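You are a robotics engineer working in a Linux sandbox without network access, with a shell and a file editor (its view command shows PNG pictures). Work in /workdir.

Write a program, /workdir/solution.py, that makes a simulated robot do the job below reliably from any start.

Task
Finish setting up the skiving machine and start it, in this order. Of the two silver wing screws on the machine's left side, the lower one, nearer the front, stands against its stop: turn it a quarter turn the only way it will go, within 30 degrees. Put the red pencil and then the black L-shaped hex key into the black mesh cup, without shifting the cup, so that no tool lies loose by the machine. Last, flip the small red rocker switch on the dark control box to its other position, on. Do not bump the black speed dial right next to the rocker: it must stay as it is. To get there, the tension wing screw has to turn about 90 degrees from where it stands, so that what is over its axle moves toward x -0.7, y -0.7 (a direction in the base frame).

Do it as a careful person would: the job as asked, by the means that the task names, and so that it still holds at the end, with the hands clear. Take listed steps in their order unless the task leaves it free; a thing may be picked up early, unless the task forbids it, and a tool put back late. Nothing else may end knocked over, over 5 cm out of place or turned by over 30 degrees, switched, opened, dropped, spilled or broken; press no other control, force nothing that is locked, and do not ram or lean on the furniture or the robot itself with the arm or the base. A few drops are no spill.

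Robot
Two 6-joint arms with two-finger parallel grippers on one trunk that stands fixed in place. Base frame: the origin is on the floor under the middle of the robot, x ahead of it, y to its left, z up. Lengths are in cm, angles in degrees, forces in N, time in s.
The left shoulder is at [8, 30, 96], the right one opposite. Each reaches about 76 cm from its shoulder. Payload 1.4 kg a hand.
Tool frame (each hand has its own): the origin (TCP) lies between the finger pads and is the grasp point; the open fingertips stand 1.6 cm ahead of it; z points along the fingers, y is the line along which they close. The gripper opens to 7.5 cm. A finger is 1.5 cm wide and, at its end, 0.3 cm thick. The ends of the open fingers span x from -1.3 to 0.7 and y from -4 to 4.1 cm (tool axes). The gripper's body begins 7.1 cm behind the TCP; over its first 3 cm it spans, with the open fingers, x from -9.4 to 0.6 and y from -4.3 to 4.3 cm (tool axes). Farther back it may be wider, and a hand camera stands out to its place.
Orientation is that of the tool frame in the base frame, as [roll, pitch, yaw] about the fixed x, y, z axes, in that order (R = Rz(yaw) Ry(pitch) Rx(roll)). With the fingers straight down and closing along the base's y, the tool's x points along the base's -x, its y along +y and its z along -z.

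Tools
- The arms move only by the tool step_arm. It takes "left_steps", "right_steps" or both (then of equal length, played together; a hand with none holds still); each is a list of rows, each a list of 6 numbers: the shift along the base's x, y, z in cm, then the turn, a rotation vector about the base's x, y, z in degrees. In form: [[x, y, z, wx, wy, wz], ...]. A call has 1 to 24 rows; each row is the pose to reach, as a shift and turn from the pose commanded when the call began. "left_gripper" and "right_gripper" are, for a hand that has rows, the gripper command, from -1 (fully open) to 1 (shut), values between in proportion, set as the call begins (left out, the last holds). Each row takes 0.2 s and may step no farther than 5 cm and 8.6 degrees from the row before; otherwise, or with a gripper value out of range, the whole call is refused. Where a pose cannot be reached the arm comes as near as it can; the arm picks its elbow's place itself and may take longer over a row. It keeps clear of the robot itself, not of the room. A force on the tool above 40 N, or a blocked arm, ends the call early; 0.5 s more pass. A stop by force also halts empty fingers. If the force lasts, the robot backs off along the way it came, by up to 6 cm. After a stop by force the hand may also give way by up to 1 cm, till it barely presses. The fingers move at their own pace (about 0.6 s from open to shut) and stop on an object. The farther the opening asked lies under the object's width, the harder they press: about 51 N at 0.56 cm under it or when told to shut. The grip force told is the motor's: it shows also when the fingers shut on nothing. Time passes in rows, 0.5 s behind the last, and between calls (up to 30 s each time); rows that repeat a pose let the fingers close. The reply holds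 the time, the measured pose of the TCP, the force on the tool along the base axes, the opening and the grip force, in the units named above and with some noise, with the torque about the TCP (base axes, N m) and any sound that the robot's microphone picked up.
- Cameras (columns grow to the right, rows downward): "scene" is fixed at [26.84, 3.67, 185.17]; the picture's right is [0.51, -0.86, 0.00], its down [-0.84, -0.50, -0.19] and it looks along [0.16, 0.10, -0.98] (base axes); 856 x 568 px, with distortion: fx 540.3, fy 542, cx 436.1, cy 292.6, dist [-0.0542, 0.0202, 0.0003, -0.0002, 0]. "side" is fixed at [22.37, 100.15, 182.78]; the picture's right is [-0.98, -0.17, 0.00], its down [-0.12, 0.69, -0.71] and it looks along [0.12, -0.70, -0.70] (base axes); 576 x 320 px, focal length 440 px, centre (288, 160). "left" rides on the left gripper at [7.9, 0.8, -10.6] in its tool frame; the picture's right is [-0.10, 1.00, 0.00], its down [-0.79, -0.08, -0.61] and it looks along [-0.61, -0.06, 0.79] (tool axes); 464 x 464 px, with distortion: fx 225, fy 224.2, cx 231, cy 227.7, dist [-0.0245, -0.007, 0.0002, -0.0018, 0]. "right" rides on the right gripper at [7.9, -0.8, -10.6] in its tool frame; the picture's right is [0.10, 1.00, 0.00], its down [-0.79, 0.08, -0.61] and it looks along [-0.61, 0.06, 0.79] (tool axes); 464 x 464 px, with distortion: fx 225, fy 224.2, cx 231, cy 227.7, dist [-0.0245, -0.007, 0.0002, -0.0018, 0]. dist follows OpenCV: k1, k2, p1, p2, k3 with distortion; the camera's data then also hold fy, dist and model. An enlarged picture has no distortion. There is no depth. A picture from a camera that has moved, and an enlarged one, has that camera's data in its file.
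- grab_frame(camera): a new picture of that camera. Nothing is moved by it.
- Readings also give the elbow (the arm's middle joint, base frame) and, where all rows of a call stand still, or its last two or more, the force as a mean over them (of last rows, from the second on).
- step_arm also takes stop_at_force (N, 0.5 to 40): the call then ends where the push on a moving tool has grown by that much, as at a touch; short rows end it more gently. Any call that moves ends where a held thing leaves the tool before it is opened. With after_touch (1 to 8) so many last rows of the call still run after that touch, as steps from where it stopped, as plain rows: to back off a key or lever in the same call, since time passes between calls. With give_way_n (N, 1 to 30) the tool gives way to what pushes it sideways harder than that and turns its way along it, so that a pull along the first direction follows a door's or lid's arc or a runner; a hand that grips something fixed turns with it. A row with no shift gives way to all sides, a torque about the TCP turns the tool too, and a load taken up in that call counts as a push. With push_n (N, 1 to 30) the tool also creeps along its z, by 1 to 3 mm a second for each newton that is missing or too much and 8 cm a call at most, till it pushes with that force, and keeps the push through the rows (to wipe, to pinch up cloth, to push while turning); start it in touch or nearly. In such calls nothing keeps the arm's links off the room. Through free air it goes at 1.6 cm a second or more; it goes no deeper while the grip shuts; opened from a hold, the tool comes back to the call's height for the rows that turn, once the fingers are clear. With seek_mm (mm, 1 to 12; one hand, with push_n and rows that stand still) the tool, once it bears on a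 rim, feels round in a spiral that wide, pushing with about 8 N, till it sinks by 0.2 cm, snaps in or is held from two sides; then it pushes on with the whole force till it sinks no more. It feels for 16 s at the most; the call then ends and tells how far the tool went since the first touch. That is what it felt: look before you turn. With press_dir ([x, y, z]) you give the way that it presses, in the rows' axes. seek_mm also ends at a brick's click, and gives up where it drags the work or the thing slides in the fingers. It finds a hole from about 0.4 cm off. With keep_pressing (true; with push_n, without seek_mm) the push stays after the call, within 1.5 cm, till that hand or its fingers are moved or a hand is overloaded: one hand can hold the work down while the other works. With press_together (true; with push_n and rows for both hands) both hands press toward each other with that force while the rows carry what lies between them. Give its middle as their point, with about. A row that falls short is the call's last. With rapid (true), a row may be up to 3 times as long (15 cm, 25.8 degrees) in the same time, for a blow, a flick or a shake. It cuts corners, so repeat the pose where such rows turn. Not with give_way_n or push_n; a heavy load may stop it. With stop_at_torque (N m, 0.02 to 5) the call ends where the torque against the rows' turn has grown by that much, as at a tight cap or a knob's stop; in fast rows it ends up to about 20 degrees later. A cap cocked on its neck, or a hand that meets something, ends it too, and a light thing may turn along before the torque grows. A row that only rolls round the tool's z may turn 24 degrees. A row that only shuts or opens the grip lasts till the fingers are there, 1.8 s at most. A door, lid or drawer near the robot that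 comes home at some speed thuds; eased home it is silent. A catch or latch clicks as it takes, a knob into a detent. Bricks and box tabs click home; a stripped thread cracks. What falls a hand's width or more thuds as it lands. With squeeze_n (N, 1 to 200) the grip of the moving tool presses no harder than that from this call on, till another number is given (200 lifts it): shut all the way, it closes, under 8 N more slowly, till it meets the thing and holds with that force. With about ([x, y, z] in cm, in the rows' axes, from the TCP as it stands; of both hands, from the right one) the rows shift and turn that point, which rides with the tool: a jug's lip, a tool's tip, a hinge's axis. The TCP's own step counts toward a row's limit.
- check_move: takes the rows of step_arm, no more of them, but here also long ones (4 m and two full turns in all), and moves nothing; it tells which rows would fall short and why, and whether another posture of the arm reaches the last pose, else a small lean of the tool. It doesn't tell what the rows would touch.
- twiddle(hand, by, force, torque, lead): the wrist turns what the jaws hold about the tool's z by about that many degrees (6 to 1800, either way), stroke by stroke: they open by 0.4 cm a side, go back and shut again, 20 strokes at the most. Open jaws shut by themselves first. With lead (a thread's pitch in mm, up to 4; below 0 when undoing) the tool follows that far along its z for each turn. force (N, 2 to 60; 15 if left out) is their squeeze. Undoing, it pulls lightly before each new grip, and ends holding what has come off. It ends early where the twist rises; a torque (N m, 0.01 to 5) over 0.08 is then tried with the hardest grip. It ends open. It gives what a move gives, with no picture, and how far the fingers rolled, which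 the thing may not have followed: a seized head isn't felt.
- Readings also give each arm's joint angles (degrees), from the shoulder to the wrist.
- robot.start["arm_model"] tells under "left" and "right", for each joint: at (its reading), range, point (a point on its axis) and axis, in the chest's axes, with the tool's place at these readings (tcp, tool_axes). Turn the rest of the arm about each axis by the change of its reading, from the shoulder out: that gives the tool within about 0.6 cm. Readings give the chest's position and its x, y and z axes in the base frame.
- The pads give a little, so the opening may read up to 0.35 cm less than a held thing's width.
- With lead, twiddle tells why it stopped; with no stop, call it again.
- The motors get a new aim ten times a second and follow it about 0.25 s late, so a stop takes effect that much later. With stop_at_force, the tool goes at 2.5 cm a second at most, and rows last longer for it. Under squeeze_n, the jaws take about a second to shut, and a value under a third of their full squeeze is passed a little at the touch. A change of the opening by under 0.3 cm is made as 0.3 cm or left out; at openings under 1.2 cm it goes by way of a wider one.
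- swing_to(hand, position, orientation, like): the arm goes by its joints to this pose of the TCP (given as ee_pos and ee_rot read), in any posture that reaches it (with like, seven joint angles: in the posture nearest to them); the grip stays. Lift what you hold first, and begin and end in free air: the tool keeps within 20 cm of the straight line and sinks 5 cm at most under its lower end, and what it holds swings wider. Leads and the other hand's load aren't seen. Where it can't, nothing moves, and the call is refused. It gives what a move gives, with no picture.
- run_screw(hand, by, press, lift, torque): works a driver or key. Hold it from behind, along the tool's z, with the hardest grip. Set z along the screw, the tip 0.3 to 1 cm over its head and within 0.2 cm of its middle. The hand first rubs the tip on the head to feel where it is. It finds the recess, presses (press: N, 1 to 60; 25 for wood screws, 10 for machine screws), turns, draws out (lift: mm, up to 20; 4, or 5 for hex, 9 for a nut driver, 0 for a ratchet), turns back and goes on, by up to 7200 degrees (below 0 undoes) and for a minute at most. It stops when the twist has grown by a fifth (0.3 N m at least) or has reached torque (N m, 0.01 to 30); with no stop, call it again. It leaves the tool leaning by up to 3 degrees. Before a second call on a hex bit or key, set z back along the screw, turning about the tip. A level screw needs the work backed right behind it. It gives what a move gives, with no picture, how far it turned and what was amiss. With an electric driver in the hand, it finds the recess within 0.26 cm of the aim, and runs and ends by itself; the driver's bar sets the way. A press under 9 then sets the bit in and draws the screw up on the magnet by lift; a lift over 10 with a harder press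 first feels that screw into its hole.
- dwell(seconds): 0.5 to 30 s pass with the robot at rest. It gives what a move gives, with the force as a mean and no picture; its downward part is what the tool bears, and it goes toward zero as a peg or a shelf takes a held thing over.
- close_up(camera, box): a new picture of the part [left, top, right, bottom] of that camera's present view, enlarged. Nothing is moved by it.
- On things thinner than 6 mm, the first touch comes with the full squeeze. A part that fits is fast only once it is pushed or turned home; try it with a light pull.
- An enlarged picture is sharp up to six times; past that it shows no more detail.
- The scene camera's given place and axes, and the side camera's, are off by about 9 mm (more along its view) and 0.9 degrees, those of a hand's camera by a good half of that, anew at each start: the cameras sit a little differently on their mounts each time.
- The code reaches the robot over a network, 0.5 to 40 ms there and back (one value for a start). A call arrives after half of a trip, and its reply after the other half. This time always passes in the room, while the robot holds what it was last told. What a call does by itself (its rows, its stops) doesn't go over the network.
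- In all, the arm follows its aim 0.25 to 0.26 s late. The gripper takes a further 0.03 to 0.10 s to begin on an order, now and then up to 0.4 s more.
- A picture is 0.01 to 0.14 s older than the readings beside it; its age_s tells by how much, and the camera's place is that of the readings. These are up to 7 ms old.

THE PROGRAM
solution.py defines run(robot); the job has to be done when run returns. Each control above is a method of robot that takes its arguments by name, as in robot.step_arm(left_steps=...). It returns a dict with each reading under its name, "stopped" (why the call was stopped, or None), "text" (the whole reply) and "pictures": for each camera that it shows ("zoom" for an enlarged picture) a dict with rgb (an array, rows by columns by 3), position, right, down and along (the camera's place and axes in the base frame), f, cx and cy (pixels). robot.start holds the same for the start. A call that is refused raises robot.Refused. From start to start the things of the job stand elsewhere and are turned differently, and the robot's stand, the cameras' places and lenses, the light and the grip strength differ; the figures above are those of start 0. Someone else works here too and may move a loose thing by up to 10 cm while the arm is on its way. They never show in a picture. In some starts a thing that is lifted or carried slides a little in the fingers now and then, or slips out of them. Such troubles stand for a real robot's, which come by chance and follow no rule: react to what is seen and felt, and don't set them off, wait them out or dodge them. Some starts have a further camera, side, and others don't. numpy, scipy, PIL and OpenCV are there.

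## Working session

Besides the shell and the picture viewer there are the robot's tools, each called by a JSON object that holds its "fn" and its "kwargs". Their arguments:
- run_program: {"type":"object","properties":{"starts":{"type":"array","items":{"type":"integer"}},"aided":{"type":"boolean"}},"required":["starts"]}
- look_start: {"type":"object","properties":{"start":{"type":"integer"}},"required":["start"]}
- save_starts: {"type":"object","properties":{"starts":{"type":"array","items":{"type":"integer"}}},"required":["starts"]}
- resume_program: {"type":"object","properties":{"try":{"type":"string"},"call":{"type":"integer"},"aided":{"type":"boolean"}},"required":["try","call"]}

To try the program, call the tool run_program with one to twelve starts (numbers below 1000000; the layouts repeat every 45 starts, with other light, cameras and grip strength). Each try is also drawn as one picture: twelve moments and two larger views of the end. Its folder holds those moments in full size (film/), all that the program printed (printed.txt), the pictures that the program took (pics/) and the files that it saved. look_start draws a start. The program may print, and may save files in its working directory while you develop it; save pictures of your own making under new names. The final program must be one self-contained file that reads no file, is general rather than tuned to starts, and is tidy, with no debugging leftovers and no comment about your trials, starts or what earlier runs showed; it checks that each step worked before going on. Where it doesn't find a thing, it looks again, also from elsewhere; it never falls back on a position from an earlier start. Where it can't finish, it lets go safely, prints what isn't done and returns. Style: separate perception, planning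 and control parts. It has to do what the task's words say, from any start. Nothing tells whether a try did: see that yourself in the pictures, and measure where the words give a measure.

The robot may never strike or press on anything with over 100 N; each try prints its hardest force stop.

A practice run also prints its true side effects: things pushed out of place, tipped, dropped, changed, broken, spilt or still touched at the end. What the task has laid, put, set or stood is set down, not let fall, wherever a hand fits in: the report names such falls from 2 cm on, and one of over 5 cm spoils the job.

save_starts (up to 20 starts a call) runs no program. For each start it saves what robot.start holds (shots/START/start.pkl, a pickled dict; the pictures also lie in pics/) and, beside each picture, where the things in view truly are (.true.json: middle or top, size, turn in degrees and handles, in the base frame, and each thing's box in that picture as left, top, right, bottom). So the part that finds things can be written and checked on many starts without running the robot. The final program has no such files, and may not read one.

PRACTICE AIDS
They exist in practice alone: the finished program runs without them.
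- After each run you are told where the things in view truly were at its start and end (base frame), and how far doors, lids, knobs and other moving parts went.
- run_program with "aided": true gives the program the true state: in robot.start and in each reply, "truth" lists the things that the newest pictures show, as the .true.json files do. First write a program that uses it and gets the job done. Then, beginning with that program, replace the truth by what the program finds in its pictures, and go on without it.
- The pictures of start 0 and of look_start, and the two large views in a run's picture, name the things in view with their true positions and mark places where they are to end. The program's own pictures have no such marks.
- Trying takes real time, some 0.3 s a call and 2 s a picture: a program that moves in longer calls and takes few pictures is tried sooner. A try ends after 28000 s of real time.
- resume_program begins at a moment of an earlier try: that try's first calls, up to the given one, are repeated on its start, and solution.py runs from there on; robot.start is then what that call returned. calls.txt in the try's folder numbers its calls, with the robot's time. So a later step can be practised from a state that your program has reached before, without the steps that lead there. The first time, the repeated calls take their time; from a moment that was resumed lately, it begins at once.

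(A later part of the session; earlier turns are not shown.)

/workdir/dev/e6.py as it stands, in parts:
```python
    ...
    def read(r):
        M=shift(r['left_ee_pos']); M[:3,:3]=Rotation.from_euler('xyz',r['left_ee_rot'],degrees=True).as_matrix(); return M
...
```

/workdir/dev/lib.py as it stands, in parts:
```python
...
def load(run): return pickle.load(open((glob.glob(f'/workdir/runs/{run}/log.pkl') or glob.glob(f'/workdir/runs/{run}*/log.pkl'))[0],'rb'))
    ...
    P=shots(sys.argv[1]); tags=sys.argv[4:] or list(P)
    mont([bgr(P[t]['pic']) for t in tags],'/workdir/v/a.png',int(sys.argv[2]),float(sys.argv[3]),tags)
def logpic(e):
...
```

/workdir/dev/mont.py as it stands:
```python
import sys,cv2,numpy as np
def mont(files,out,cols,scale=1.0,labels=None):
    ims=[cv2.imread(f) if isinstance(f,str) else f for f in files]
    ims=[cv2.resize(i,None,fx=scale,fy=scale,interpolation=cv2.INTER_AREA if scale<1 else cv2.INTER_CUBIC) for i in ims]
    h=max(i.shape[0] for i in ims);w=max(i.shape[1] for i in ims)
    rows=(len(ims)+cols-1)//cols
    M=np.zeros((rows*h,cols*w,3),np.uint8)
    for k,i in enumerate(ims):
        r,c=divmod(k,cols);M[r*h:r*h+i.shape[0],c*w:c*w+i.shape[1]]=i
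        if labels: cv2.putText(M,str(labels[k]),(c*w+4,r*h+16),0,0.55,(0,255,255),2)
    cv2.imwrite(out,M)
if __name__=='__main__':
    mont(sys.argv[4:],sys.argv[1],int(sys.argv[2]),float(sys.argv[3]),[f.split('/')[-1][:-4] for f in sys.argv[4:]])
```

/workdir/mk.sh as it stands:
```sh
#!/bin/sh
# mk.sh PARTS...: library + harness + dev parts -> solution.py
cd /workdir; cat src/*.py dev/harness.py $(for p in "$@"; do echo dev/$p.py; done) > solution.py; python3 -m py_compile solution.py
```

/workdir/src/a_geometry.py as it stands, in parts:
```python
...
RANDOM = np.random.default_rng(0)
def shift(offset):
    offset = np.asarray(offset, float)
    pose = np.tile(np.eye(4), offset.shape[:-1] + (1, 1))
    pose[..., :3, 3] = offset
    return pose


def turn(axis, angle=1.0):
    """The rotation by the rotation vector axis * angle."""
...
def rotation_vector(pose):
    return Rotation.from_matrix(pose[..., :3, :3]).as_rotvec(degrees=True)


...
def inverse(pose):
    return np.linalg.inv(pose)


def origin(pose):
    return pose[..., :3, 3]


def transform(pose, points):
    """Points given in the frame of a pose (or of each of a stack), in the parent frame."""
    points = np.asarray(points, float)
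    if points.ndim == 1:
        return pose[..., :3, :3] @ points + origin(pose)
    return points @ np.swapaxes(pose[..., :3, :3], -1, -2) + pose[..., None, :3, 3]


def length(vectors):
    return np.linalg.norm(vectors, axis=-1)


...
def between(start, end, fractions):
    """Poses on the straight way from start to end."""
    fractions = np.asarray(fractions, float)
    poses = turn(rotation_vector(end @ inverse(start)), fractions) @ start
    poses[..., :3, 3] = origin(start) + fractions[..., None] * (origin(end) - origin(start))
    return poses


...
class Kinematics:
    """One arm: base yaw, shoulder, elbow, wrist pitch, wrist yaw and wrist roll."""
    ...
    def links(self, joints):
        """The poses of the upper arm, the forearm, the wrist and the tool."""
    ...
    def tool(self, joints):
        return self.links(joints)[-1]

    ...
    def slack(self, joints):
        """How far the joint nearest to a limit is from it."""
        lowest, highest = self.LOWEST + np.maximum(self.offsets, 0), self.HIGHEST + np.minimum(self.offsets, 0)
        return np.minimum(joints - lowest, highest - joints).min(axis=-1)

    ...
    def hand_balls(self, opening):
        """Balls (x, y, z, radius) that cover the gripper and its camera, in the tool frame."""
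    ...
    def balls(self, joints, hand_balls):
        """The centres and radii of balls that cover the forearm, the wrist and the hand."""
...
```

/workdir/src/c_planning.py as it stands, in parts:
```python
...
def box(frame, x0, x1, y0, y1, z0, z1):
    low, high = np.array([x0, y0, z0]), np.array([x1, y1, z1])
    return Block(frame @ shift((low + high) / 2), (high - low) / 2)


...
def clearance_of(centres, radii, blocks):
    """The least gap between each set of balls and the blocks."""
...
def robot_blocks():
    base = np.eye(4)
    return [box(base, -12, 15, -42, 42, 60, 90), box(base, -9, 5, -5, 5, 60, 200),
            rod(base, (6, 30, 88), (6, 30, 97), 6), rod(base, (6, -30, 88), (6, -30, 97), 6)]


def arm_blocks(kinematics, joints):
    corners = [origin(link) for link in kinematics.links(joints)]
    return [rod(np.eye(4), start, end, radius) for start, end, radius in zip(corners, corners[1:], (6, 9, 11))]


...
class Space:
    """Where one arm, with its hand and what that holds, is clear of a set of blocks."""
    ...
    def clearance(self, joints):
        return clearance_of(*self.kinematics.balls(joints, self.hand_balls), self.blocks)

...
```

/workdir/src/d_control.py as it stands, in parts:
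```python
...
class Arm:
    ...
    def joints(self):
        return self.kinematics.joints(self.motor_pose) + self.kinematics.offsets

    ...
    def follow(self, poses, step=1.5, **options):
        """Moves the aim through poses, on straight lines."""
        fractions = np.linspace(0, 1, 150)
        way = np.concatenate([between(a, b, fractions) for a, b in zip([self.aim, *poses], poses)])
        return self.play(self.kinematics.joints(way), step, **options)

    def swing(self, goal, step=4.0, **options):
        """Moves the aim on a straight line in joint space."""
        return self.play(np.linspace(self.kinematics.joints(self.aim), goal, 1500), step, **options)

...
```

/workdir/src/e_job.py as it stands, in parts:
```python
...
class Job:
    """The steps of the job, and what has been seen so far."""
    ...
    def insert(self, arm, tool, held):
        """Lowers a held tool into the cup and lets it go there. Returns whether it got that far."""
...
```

```bash
cd /workdir; python3 - <<'E'
import sys; sys.path.insert(0,'dev')
from lib import *
L=load('016_start6'); K=Kinematics('right')
for i in (79,80,81,82,83):
    e=L[i]; r=e['r']; print(i,r['t'],len(e['kw']['right_steps']),{k:v for k,v in e['kw'].items() if 'steps' not in k},r['right_force'],r['right_wrist_torque'],r['right_elbow'])
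print(L[81]['r']['text']); print([k for k in L[81]['r']])
j=np.array([74.5,51.5,76.3,44.1,109.6,-103.7]); print([origin(x) for x in K.links(j)]); print(transform(K.tool(j),K.camera))
for i in range(97,120):
    e=L[i]
    if e['kind']!='step_arm': print(i,e['kind']); continue
    r=e['r']; k=[k for k in e['kw'] if 'steps' in k][0]
    print(i,r['t'],np.array(e['kw'][k][-1]).round(1),r['right_ee_pos'],r['right_joint angles'],(r['stopped'] or '')[:20])
E
```

```text
79 146.6 2 {} [2.1, 5.2, -1.6] [-0.01, 0.05, 0.0] [11.99, -8.19, 112.51]
80 148.4 9 {'stop_at_force': 6} [0.3, 1.1, 1.9] [-0.04, 0.04, -0.03] [12.02, -8.2, 112.41]
81 149.3 8 {'stop_at_force': 6} [-0.3, 0.2, 2.3] [-0.02, 0.03, -0.04] [12.02, -8.2, 112.41]
82 150.2 8 {'stop_at_force': 6} [-1.2, 0.2, 0.5] [-0.02, 0.0, -0.01] [12.02, -8.2, 112.41]
83 153.3 13 {} [-0.1, 0.7, -2.7] [0.02, 0.04, 0.02] [11.61, -9.79, 114.42]
t: 149.3
left_ee_pos: [31.81, 40.49, 118.65]
left_ee_rot: [178.3, 40.7, -160.6]
left_force: [-0.5, 1.1, -0.5]
left_wrist_torque: [-0.01, -0.04, -0.03]
left_grip_width: 7.49
left_grip_force: 0.0
left_joint angles: [-21.7, -9.6, 0.0, 68.8, 80.2, 90.3, -1.7]
left_elbow: [3.8, 29.11, 121.99]
right_ee_pos: [28.54, 15.45, 80.91]
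right_ee_rot: [-176.4, -20.9, -3.9]
right_force: [-0.3, 0.2, 2.3]
right_wrist_torque: [-0.02, 0.03, -0.04]
right_grip_width: 3.24
right_grip_force: 0.0
right_joint angles: [74.5, 51.5, 0.0, 76.3, 44.1, 109.6, -103.7]
right_elbow: [12.02, -8.2, 112.41]
right hand out of reach, approached as far as the arm can: row 2 (row 2: the arm would meet the robot's body; short by 0.5 cm and 0.0 degrees)
right joints allow a turn about the tool's z of: [0.0, 0.0]
chest position: [-0.0, 0.01, 96.0]
chest axes: [[1.0, 0.0, 0.0], [0.0, 1.0, 0.0], [0.0, 0.0, 1.0]]
['stopped', 'text', 't', 'left_ee_pos', 'left_ee_rot', 'left_force', 'left_wrist_torque', 'left_grip_width', 'left_grip_force', 'left_joint angles', 'left_elbow', 'right_ee_pos', 'right_ee_rot', 'right_force', 'right_wrist_torque', 'right_grip_width', 'right_grip_force', 'right_joint angles', 'right_elbow', 'right hand out of reach, approached as far as the arm can', "right joints allow a turn about the tool's z of", 'chest position', 'chest axes', 'truth']
[array([  6.53, -28.07,  96.  ]), array([ 12.06,  -8.16, 112.43]), array([ 18.21,  14.03, 102.16]), array([28.56, 15.4 , 80.89])]
[32.16 15.29 93.64]
97 181.2 [-0.3  0.7 -6.5  0.   0.1 -0.9] [40.99, -8.72, 104.46] [34.0, 2.4, 0.0, 94.7, 56.0, 83.1, -115.6] 
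98 close_up
99 182.6 [-0.  -0.1 -2.  -0.  -0.   0.9] [40.98, -8.85, 102.5] [33.8, 1.9, 0.0, 99.5, 51.7, 82.9, -116.2] 
100 187.3 [-8.5  3.4 -7.9 -6.3 -7.4  9. ] [32.52, -5.63, 94.66] [51.5, -6.8, 0.0, 128.1, 30.6, 95.3, -113.1] 
101 192.0 [-9.1  0.  -8.  -4.  -9.1 10.4] [23.56, -5.45, 87.21] [72.5, -8.9, 0.0, 153.1, 7.4, 108.9, -108.3] 
102 193.1 [ -8.4  -3.6  -7.8  -1.3 -10.4  12.4] [23.55, -5.45, 87.21] [72.5, -8.9, 0.0, 153.1, 7.4, 108.9, -108.3] 
103 194.2 [ 0.8 -2.5 -6.2 -5.6 -2.9 -0.3] [23.55, -5.45, 87.2] [72.5, -8.9, 0.0, 153.1, 7.4, 108.9, -108.3] 
104 195.3 [ 2.  -5.1 -4.4 -5.6 -3.  -0.2] [23.55, -5.46, 87.19] [72.5, -8.9, 0.0, 153.1, 7.4, 108.9, -108.3] 
105 196.4 [ 3.  -7.  -1.8 -5.5 -3.1 -0.2] [23.54, -5.46, 87.19] [72.5, -8.9, 0.0, 153.1, 7.4, 108.9, -108.3] 
106 197.5 [ 2.1 -4.7 -4.3 -5.4 -3.3 -0.1] [23.54, -5.47, 87.18] [72.5, -8.9, 0.0, 153.1, 7.4, 108.9, -108.3] 
107 198.8 [ 2.9 -6.3 -1.5 -5.4 -3.3 -0. ] [23.54, -5.47, 87.18] [72.5, -8.9, 0.0, 153.2, 7.4, 108.9, -108.3] 
108 200.3 [ 3.4 -7.1  1.7 -5.3 -3.4  0.1] [23.62, -5.66, 87.12] [72.2, -8.9, 0.0, 153.4, 7.3, 109.0, -108.4] 
109 201.4 [ 2.7 -5.4 -2.6 -5.2 -3.5  0.2] [23.62, -5.67, 87.12] [72.2, -9.0, 0.0, 153.4, 7.3, 109.0, -108.4] 
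110 203.2 [ 3.2 -6.1  0.6 -5.2 -3.6  0.3] [23.92, -6.02, 87.28] [71.5, -9.9, 0.0, 154.3, 6.6, 109.2, -109.4] 
111 206.1 [ 3.2 -5.9  4.  -5.1 -3.6  0.4] [25.61, -9.84, 88.89] [64.6, -19.5, 0.0, 156.4, 14.3, 108.8, -117.4] 
112 208.4 [-3.4  6.9 -2.4  7.8  2.   1.6] [24.11, -7.23, 87.35] [71.2, -11.7, 0.0, 155.7, 8.0, 111.1, -111.9] 
113 209.5 [-3.9  6.6  0.1  7.7  2.4  1.4] [24.11, -7.24, 87.36] [71.2, -11.7, 0.0, 155.7, 8.0, 111.1, -111.9] 
114 213.4 [-4.   5.6  2.4  7.5  2.8  1.2] [20.11, -0.81, 89.57] [82.1, -7.8, 0.0, 147.9, 7.6, 110.8, -100.0] 
115 217.3 [-3.5  4.2  4.3  7.3  3.1  1. ] [16.53, 3.4, 93.7] [89.4, -7.9, 0.0, 138.3, 13.6, 111.4, -92.0] 
116 220.9 [ 3.8  3.5 -4.6  0.3 -0.5  0. ] [19.25, 5.87, 90.24] [84.0, 2.5, 0.0, 138.4, 1.1, 108.5, -96.6] stopped in row 15 (r
117 222.8 [ 3.9  3.5 -4.6  0.3 -0.5  0. ] [19.72, 6.06, 89.32] [83.1, 4.8, 0.0, 138.3, -0.5, 108.1, -97.2] stopped in row 7 (ri
118 224.4 [ 3.7  3.5 -4.3  0.3 -0.5  0. ] [20.0, 6.2, 88.96] [82.7, 5.8, 0.0, 138.3, -1.6, 108.1, -97.5] stopped in row 6 (ri
119 229.0 [ 0.1 -0.1 11.1  0.  -0.   0. ] [20.03, 6.11, 99.68] [82.5, -6.1, 0.0, 122.7, 25.8, 107.8, -97.9] 
```

View /workdir/runs/016_start6/film.png

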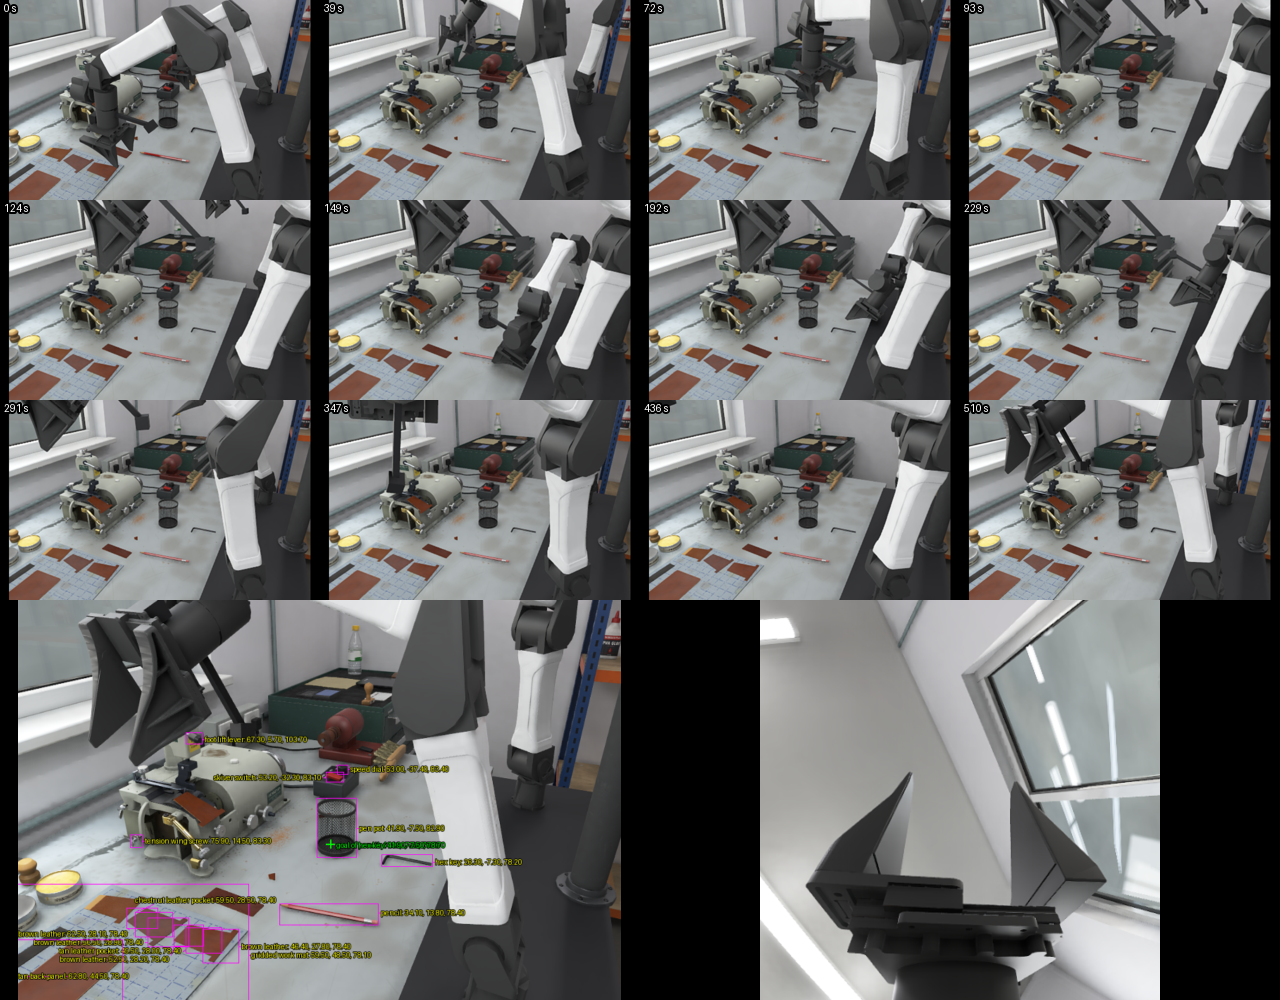

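```bash
cd /workdir; cat > dev/f2.py <<'E'
def main(robot):
    J=Job(robot)
    for arm in J.arms:
        arm.follow([shift(7*Z)@arm.aim],step=3,opening=3.2); arm.swing(J.PARKED)
    out=[]
    for A in J.arms:
        K=A.kinematics; n=0
        while n<220:
            p=np.array([RANDOM.uniform(16,28),K.side*RANDOM.uniform(-20,45),79.5])
            g=shift(p)@turn(Z,RANDOM.uniform(0,360))@turn(X,RANDOM.uniform(-10,10))@turn(Y,-RANDOM.uniform(-30,30))@turn(X,180)
            top=shift((10,0,8))@g if n%2 else shift((0,0,16))@g
            way=between(top,g,np.linspace(0,1,12)); j=K.joints(way)
            sp=Space(K,K.hand_balls(3.2),robot_blocks())
            if K.slack(j).min()<3 or sp.clearance(j[0])<5 or sp.clearance(j[-1])>3: continue
            n+=1
            poses=np.vstack([K.tool(np.linspace(J.PARKED,j[0],7)[1:]),way[1:]])
            rows=np.hstack([origin(poses)-origin(A.command),rotation_vector(poses@inverse(A.command))])
            r=robot.r.check_move(**{A.hand+'_steps':rows.tolist()}); out.append((A.hand,poses,r['text']))
    pickle.dump(out,open('cm.pkl','wb')); print(out[0][2]); print(out[1][2]); print(list(r))
E
./mk.sh f2
```

```text
(no output)
```

{"fn": "run_program", "kwargs": {"starts": [6], "aided": true}}

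```text
start 6: the program ran to its end; ended at 13 s after 446 calls; force stops 0; side effects: none; picture: runs/017_start6/film.png
truly, at the start (base frame, cm): tension wing screw middle [75.9, 14.5, 83.3], turned to -180.0 degrees (shut -180.0, open 180.0); pencil middle [34.1, 13.8, 78.4], turned 8.0 degrees; pen pot middle [41.9, -7.5, 82.9], turned -8.0 degrees; hex key middle [26.3, -7.3, 78.2], turned 3.0 degrees; skiver switch middle [53.2, -32.3, 83.1], turned to 9.0 degrees (shut 9.0, open -9.0); speed dial middle [53.0, -37.4, 83.4], turned to -45.0 degrees (shut -45.0, open 45.0); brown leather middle [46.4, 27.8, 78.4], turned to -0.0 degrees (shut 0.0, open 80.0); tan leather pocket middle [49.5, 28.0, 78.4], turned -86.0 degrees; brown leather middle [52.5, 28.2, 78.4], turned to -0.0 degrees (shut 0.0, open 80.0); chestnut leather offcut middle [50.2, -20.0, 78.1], turned -140.0 degrees; chestnut trial strip middle [51.0, 17.5, 78.1], turned -94.0 degrees; brown leather middle [56.5, 28.9, 78.4], turned to -0.0 degrees (shut 0.0, open 80.0); chestnut leather pocket middle [59.5, 28.5, 78.4], turned -97.0 degrees; brown leather middle [62.5, 28.1, 78.4], turned to -0.0 degrees (shut 0.0, open 80.0); tan leather offcut middle [48.7, 8.0, 78.1], turned -60.0 degrees; roller tilt knob middle [60.9, 12.3, 82.9], turned to 0.0 degrees (shut -180.0, open 180.0)
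truly, at the end (base frame, cm): tension wing screw middle [75.9, 14.5, 83.3], turned to -180.0 degrees (shut -180.0, open 180.0); pencil middle [34.1, 13.8, 78.4], turned 8.0 degrees; pen pot middle [41.9, -7.5, 82.9], turned -8.0 degrees; hex key middle [26.3, -7.3, 78.2], turned 3.0 degrees; skiver switch middle [53.2, -32.3, 83.1], turned to 9.0 degrees (shut 9.0, open -9.0); speed dial middle [53.0, -37.4, 83.4], turned to -45.0 degrees (shut -45.0, open 45.0); burnishing wheel middle [63.0, -50.8, 87.5], turned to 0.0 degrees (shut 0.0, open 360.0)
truly, parts that move: tension wing screw turns from -180 (shut) to 180 (open) degrees: -180 at the start, -180 to -180 on the way, -180 at the end; skiver switch turns from 9 (shut) to -9 (open) degrees: 9 at the start, 9 to 9 on the way, 9 at the end; speed dial turns from -45 (shut) to 45 (open) degrees: -45 at the start, -45 to -45 on the way, -45 at the end; brown leather turns from 0 (shut) to 80 (open) degrees: -0 at the start, -0 to -0 on the way, -0 at the end; brown leather turns from 0 (shut) to 80 (open) degrees: -0 at the start, -0 to -0 on the way, -0 at the end; brown leather turns from 0 (shut) to 80 (open) degrees: -0 at the start, -0 to -0 on the way, -0 at the end; brown leather turns from 0 (shut) to 80 (open) degrees: -0 at the start, -0 to -0 on the way, -0 at the end; roller tilt knob turns from -180 (shut) to 180 (open) degrees: 0 at the start, 0 to 0 on the way, 0 at the end
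left hand would fall short: row 14, 15, 16, 17 (row 14: the arm would meet the robot's body; short by 0.7 cm and 0.0 degrees; no clear posture reaches the last pose from here; it does with the tool turned by [-29.0, 4.0, -5.0] degrees about the base axes)
left hand would fall short: row 17 (row 17: the arm would meet the robot's body; short by 1.3 cm and 0.0 degrees; no clear posture reaches the last pose from here; it does with the tool turned by [10.0, 11.0, 0.0] degrees about the base axes)
['stopped', 'text', 'right hand would fall short', 'truth', 'pictures']
```

```bash
cd /workdir; cat > dev/t14.py <<'E'
from lib import *
import re,collections
D=pickle.load(open('/workdir/runs/017_start6/cm.pkl','rb')); rows=[]; why=collections.Counter()
for h,poses,t in D:
    K=Kinematics(h); m=re.search(r'\(row (\d+): ([^;]*); short by ([\d.]+) cm',t)
    if not m: rows.append((h,poses[-1],False)); why[t[:40]]+=1; continue
    i=int(m[1])-1; why[m[2]]+=1
    if i<6: why['early']+=1; continue
    if 'body' not in m[2]: continue
    d=length(origin(poses[i])-origin(poses[i-1])); rows.append((h,between(poses[i-1],poses[i],np.clip(1-float(m[3])/d,0,1)),True))
print(why)
def gaps(x1,top,grow=0):
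    out=[]
    for h,p,hit in rows:
        K=Kinematics(h); c,r=K.balls(K.joints(p),K.hand_balls(3.2)); B=[box(np.eye(4),-12,x1,-42,42,60,top)]+robot_blocks()[1:]
        G=np.array([clearance_of(c[:,None],r[:,None],[b]) for b in B]); b,i=np.unravel_index(G.argmin(),G.shape); out.append((G.min(),b,i,*c[i]))
    return np.array(out)
hit=np.array([r[2] for r in rows]); G=gaps(15,90)
print('free',np.percentile(G[~hit,0],[0,5,25,50]).round(1),(~hit).sum(),'hit',np.percentile(G[hit,0],[0,5,25,50,75,95,100]).round(1))
K=Kinematics('left'); hb=np.vstack([np.zeros((9,4)),K.hand_balls(3.2)])
for i in np.unique(G[hit,2]).astype(int):
    s=hit&(G[:,2]==i); print(i,hb[i],s.sum(),np.percentile(G[s,0],[0,25,50,75,100]).round(1),'blk',np.unique(G[s,1]))
import matplotlib; matplotlib.use('Agg'); import matplotlib.pyplot as plt
f,a=plt.subplots(1,2,figsize=(14,6)); s=a[0].scatter(G[hit,3],G[hit,5],c=G[hit,0],cmap='jet'); plt.colorbar(s); a[1].scatter(G[hit,4],G[hit,0],c=G[hit,2],cmap='jet'); plt.savefig('/workdir/v/a.png')
E
python3 dev/t14.py
```

```text
Counter({'every row is in reach': 265, "the arm would meet the robot's body": 164, 'early': 11, 'joint 6 at its end (1 is at the shoulder)': 8, 'joint 4, 6 at its end (1 is at the shoulder)': 2, 'joint 4 at its end (1 is at the shoulder)': 1})
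free [-1.9 -1.9 -0.5  1.1] 265 hit [-1.9 -1.9 -1.2  0.2  0.8  1.4  1.6]
9 [0.35 1.75 1.3  0.35] 1 [1.4 1.4 1.4 1.4 1.4] blk [0.]
10 [ 0.35 -1.75  1.3   0.35] 6 [1.3 1.3 1.4 1.5 1.5] blk [0.]
33 [-5.7   2.7  -5.8   1.45] 2 [-1.4 -1.3 -1.1 -1.  -0.8] blk [0.]
34 [-5.7  -2.7  -5.8   1.45] 2 [-1.4 -1.  -0.6 -0.2  0.2] blk [0.]
35 [-8.3   2.7  -5.8   1.45] 8 [-1.4 -1.4 -1.4 -1.2 -0.8] blk [0.]
36 [-8.3  -2.7  -5.8   1.45] 11 [-1.4 -1.4 -1.2 -0.8  0.5] blk [0.]
37 [-0.2 -3.5 -7.8  1.2] 18 [0.3 0.6 0.8 1.  1.6] blk [0.]
39 [-0.2  3.5 -7.8  1.2] 11 [0.  0.6 0.9 1.  1.6] blk [0.]
42 [-3.   3.5 -7.8  1.2] 1 [0.6 0.6 0.6 0.6 0.6] blk [0.]
43 [-5.8 -3.5 -7.8  1.2] 1 [1.6 1.6 1.6 1.6 1.6] blk [0.]
45 [-5.8  3.5 -7.8  1.2] 1 [0.3 0.3 0.3 0.3 0.3] blk [0.]
46 [-8.6 -3.5 -7.8  1.2] 32 [-1.2 -0.7  0.4  0.8  1.2] blk [0.]
48 [-8.6  3.5 -7.8  1.2] 22 [-1.2 -0.6  0.5  0.9  1.2] blk [0.]
55 [  5.5    0.55 -12.1    1.  ] 1 [0.1 0.1 0.1 0.1 0.1] blk [0.]
56 [  8.9    0.89 -12.1    1.9 ] 47 [-1.9 -1.9 -1.4 -0.2  1.3] blk [0. 2. 3.]Traceback (most recent call last):
  File "/workdir/dev/t14.py", line 23, in <module>
    import matplotlib; matplotlib.use('Agg'); import matplotlib.pyplot as plt
    ^^^^^^^^^^^^^^^^^
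ModuleNotFoundError: No module named 'matplotlib'
```

```bash
cd /workdir; python3 - <<'E'
s=open('dev/t14.py').read(); s=s[:s.index('def gaps')]
s+='''
hit=np.array([r[2] for r in rows])
C=[Kinematics(h).balls(Kinematics(h).joints(p),Kinematics(h).hand_balls(3.2)) for h,p,_ in rows]; R=C[0][1]; C=np.array([c[0] for c in C])
def gaps(x1,top,bot,cam=True):
    n=len(R) if cam else len(R)-3
    return clearance_of(C[:,:n],R[:n],[box(np.eye(4),-12,x1,-42,42,bot,top)]+robot_blocks()[1:])
res=[]
for cam in (1,0):
  for x1 in np.arange(12,17,.5):
    for top in np.arange(86,93,.5):
        for bot in (60,82,84,85,86,87,88):
            if bot>=top: continue
            g=gaps(x1,top,bot,cam); m=np.median(g[hit]); res.append((np.mean(np.abs(g[hit]-m))+np.mean(np.maximum(m-g[~hit],0)),cam,x1,top,bot,m))
res.sort(); 
for r in res[:5]+[r for r in res if r[1]][:5]: print(np.round(r,2))
for r in (res[0],[r for r in res if r[1]][0]):
    g=gaps(*r[2:5],r[1]); print('free',np.percentile(g[~hit],[0,2,5,25]).round(1),'hit',np.percentile(g[hit],[0,5,25,50,75,95,100]).round(1))
K=Kinematics('right'); j=np.array([74.5,51.5,76.3,44.1,109.6,-103.7]); c,rr=K.balls(j,K.hand_balls(3.2)); print([clearance_of(c,rr,[b]).round(1) for b in robot_blocks()+arm_blocks(Kinematics('left'),Job.PARKED)])
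'''
open('dev/t14.py','w').write(s)
E
python3 dev/t14.py
```

```text
Counter({'every row is in reach': 265, "the arm would meet the robot's body": 164, 'early': 11, 'joint 6 at its end (1 is at the shoulder)': 8, 'joint 4, 6 at its end (1 is at the shoulder)': 2, 'joint 4 at its end (1 is at the shoulder)': 1})
[ 0.34  1.   16.5  86.   60.   -0.16]
[ 0.35  1.   16.5  86.   82.   -0.15]
[ 0.36  1.   16.5  86.   85.   -0.15]
[ 0.36  1.   16.5  86.   84.   -0.15]
[ 0.44  1.   16.5  86.5  60.   -0.29]
[ 0.34  1.   16.5  86.   60.   -0.16]
[ 0.35  1.   16.5  86.   82.   -0.15]
[ 0.36  1.   16.5  86.   85.   -0.15]
[ 0.36  1.   16.5  86.   84.   -0.15]
[ 0.44  1.   16.5  86.5  60.   -0.29]
free [-1.7 -0.6 -0.4  0.4] hit [-1.2 -0.8 -0.5 -0.2  0.1  0.3  1.1]
free [-1.7 -0.6 -0.4  0.4] hit [-1.2 -0.8 -0.5 -0.2  0.1  0.3  1.1]
[np.float64(0.7), np.float64(4.7), np.float64(6.7), np.float64(24.1), np.float64(5.5), np.float64(15.7), np.float64(17.4)]
```

```bash
cd /workdir; sed -i 's/np.arange(12,17,.5)/np.arange(15.5,18,.25)/; s/np.arange(86,93,.5)/np.arange(82,88,.25)/; s/for bot in (60,82,84,85,86,87,88)/for bot in (60,80,81,82,83,84)/' dev/t14.py; cat >> dev/t14.py <<'E'
r=res[0]; g=gaps(*r[2:5],1)
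for i in np.argsort(-g*hit)[:6]: print(rows[i][0],origin(rows[i][1]).round(1),g[i].round(1))
E
python3 dev/t14.py
```

```text
Counter({'every row is in reach': 265, "the arm would meet the robot's body": 164, 'early': 11, 'joint 6 at its end (1 is at the shoulder)': 8, 'joint 4, 6 at its end (1 is at the shoulder)': 2, 'joint 4 at its end (1 is at the shoulder)': 1})
[ 0.24  1.   17.75 86.5  60.   -1.1 ]
[ 0.24  1.   17.75 86.5  80.   -1.1 ]
[ 0.24  1.   17.75 86.5  81.   -1.1 ]
[ 0.24  1.   17.75 86.5  82.   -1.1 ]
[ 0.24  1.   17.75 86.5  83.   -1.1 ]
[ 0.24  1.   17.75 86.5  60.   -1.1 ]
[ 0.24  1.   17.75 86.5  80.   -1.1 ]
[ 0.24  1.   17.75 86.5  81.   -1.1 ]
[ 0.24  1.   17.75 86.5  82.   -1.1 ]
[ 0.24  1.   17.75 86.5  83.   -1.1 ]
free [-1.7 -1.3 -1.2 -0.5] hit [-1.9 -1.4 -1.2 -1.1 -1.  -0.3  0.6]
free [-1.7 -1.3 -1.2 -0.5] hit [-1.9 -1.4 -1.2 -1.1 -1.  -0.3  0.6]
[np.float64(0.7), np.float64(4.7), np.float64(6.7), np.float64(24.1), np.float64(5.5), np.float64(15.7), np.float64(17.4)]
right [ 25.1 -44.5  81.7] 0.6
right [ 19.2 -29.5  88.7] 0.3
left [20.6 44.8 84.6] 0.1
right [ 20.8 -43.6  79.5] -0.2
right [21.   2.4 79.5] 1.1
right [ 24.4 -38.7  79.5] 0.7
```

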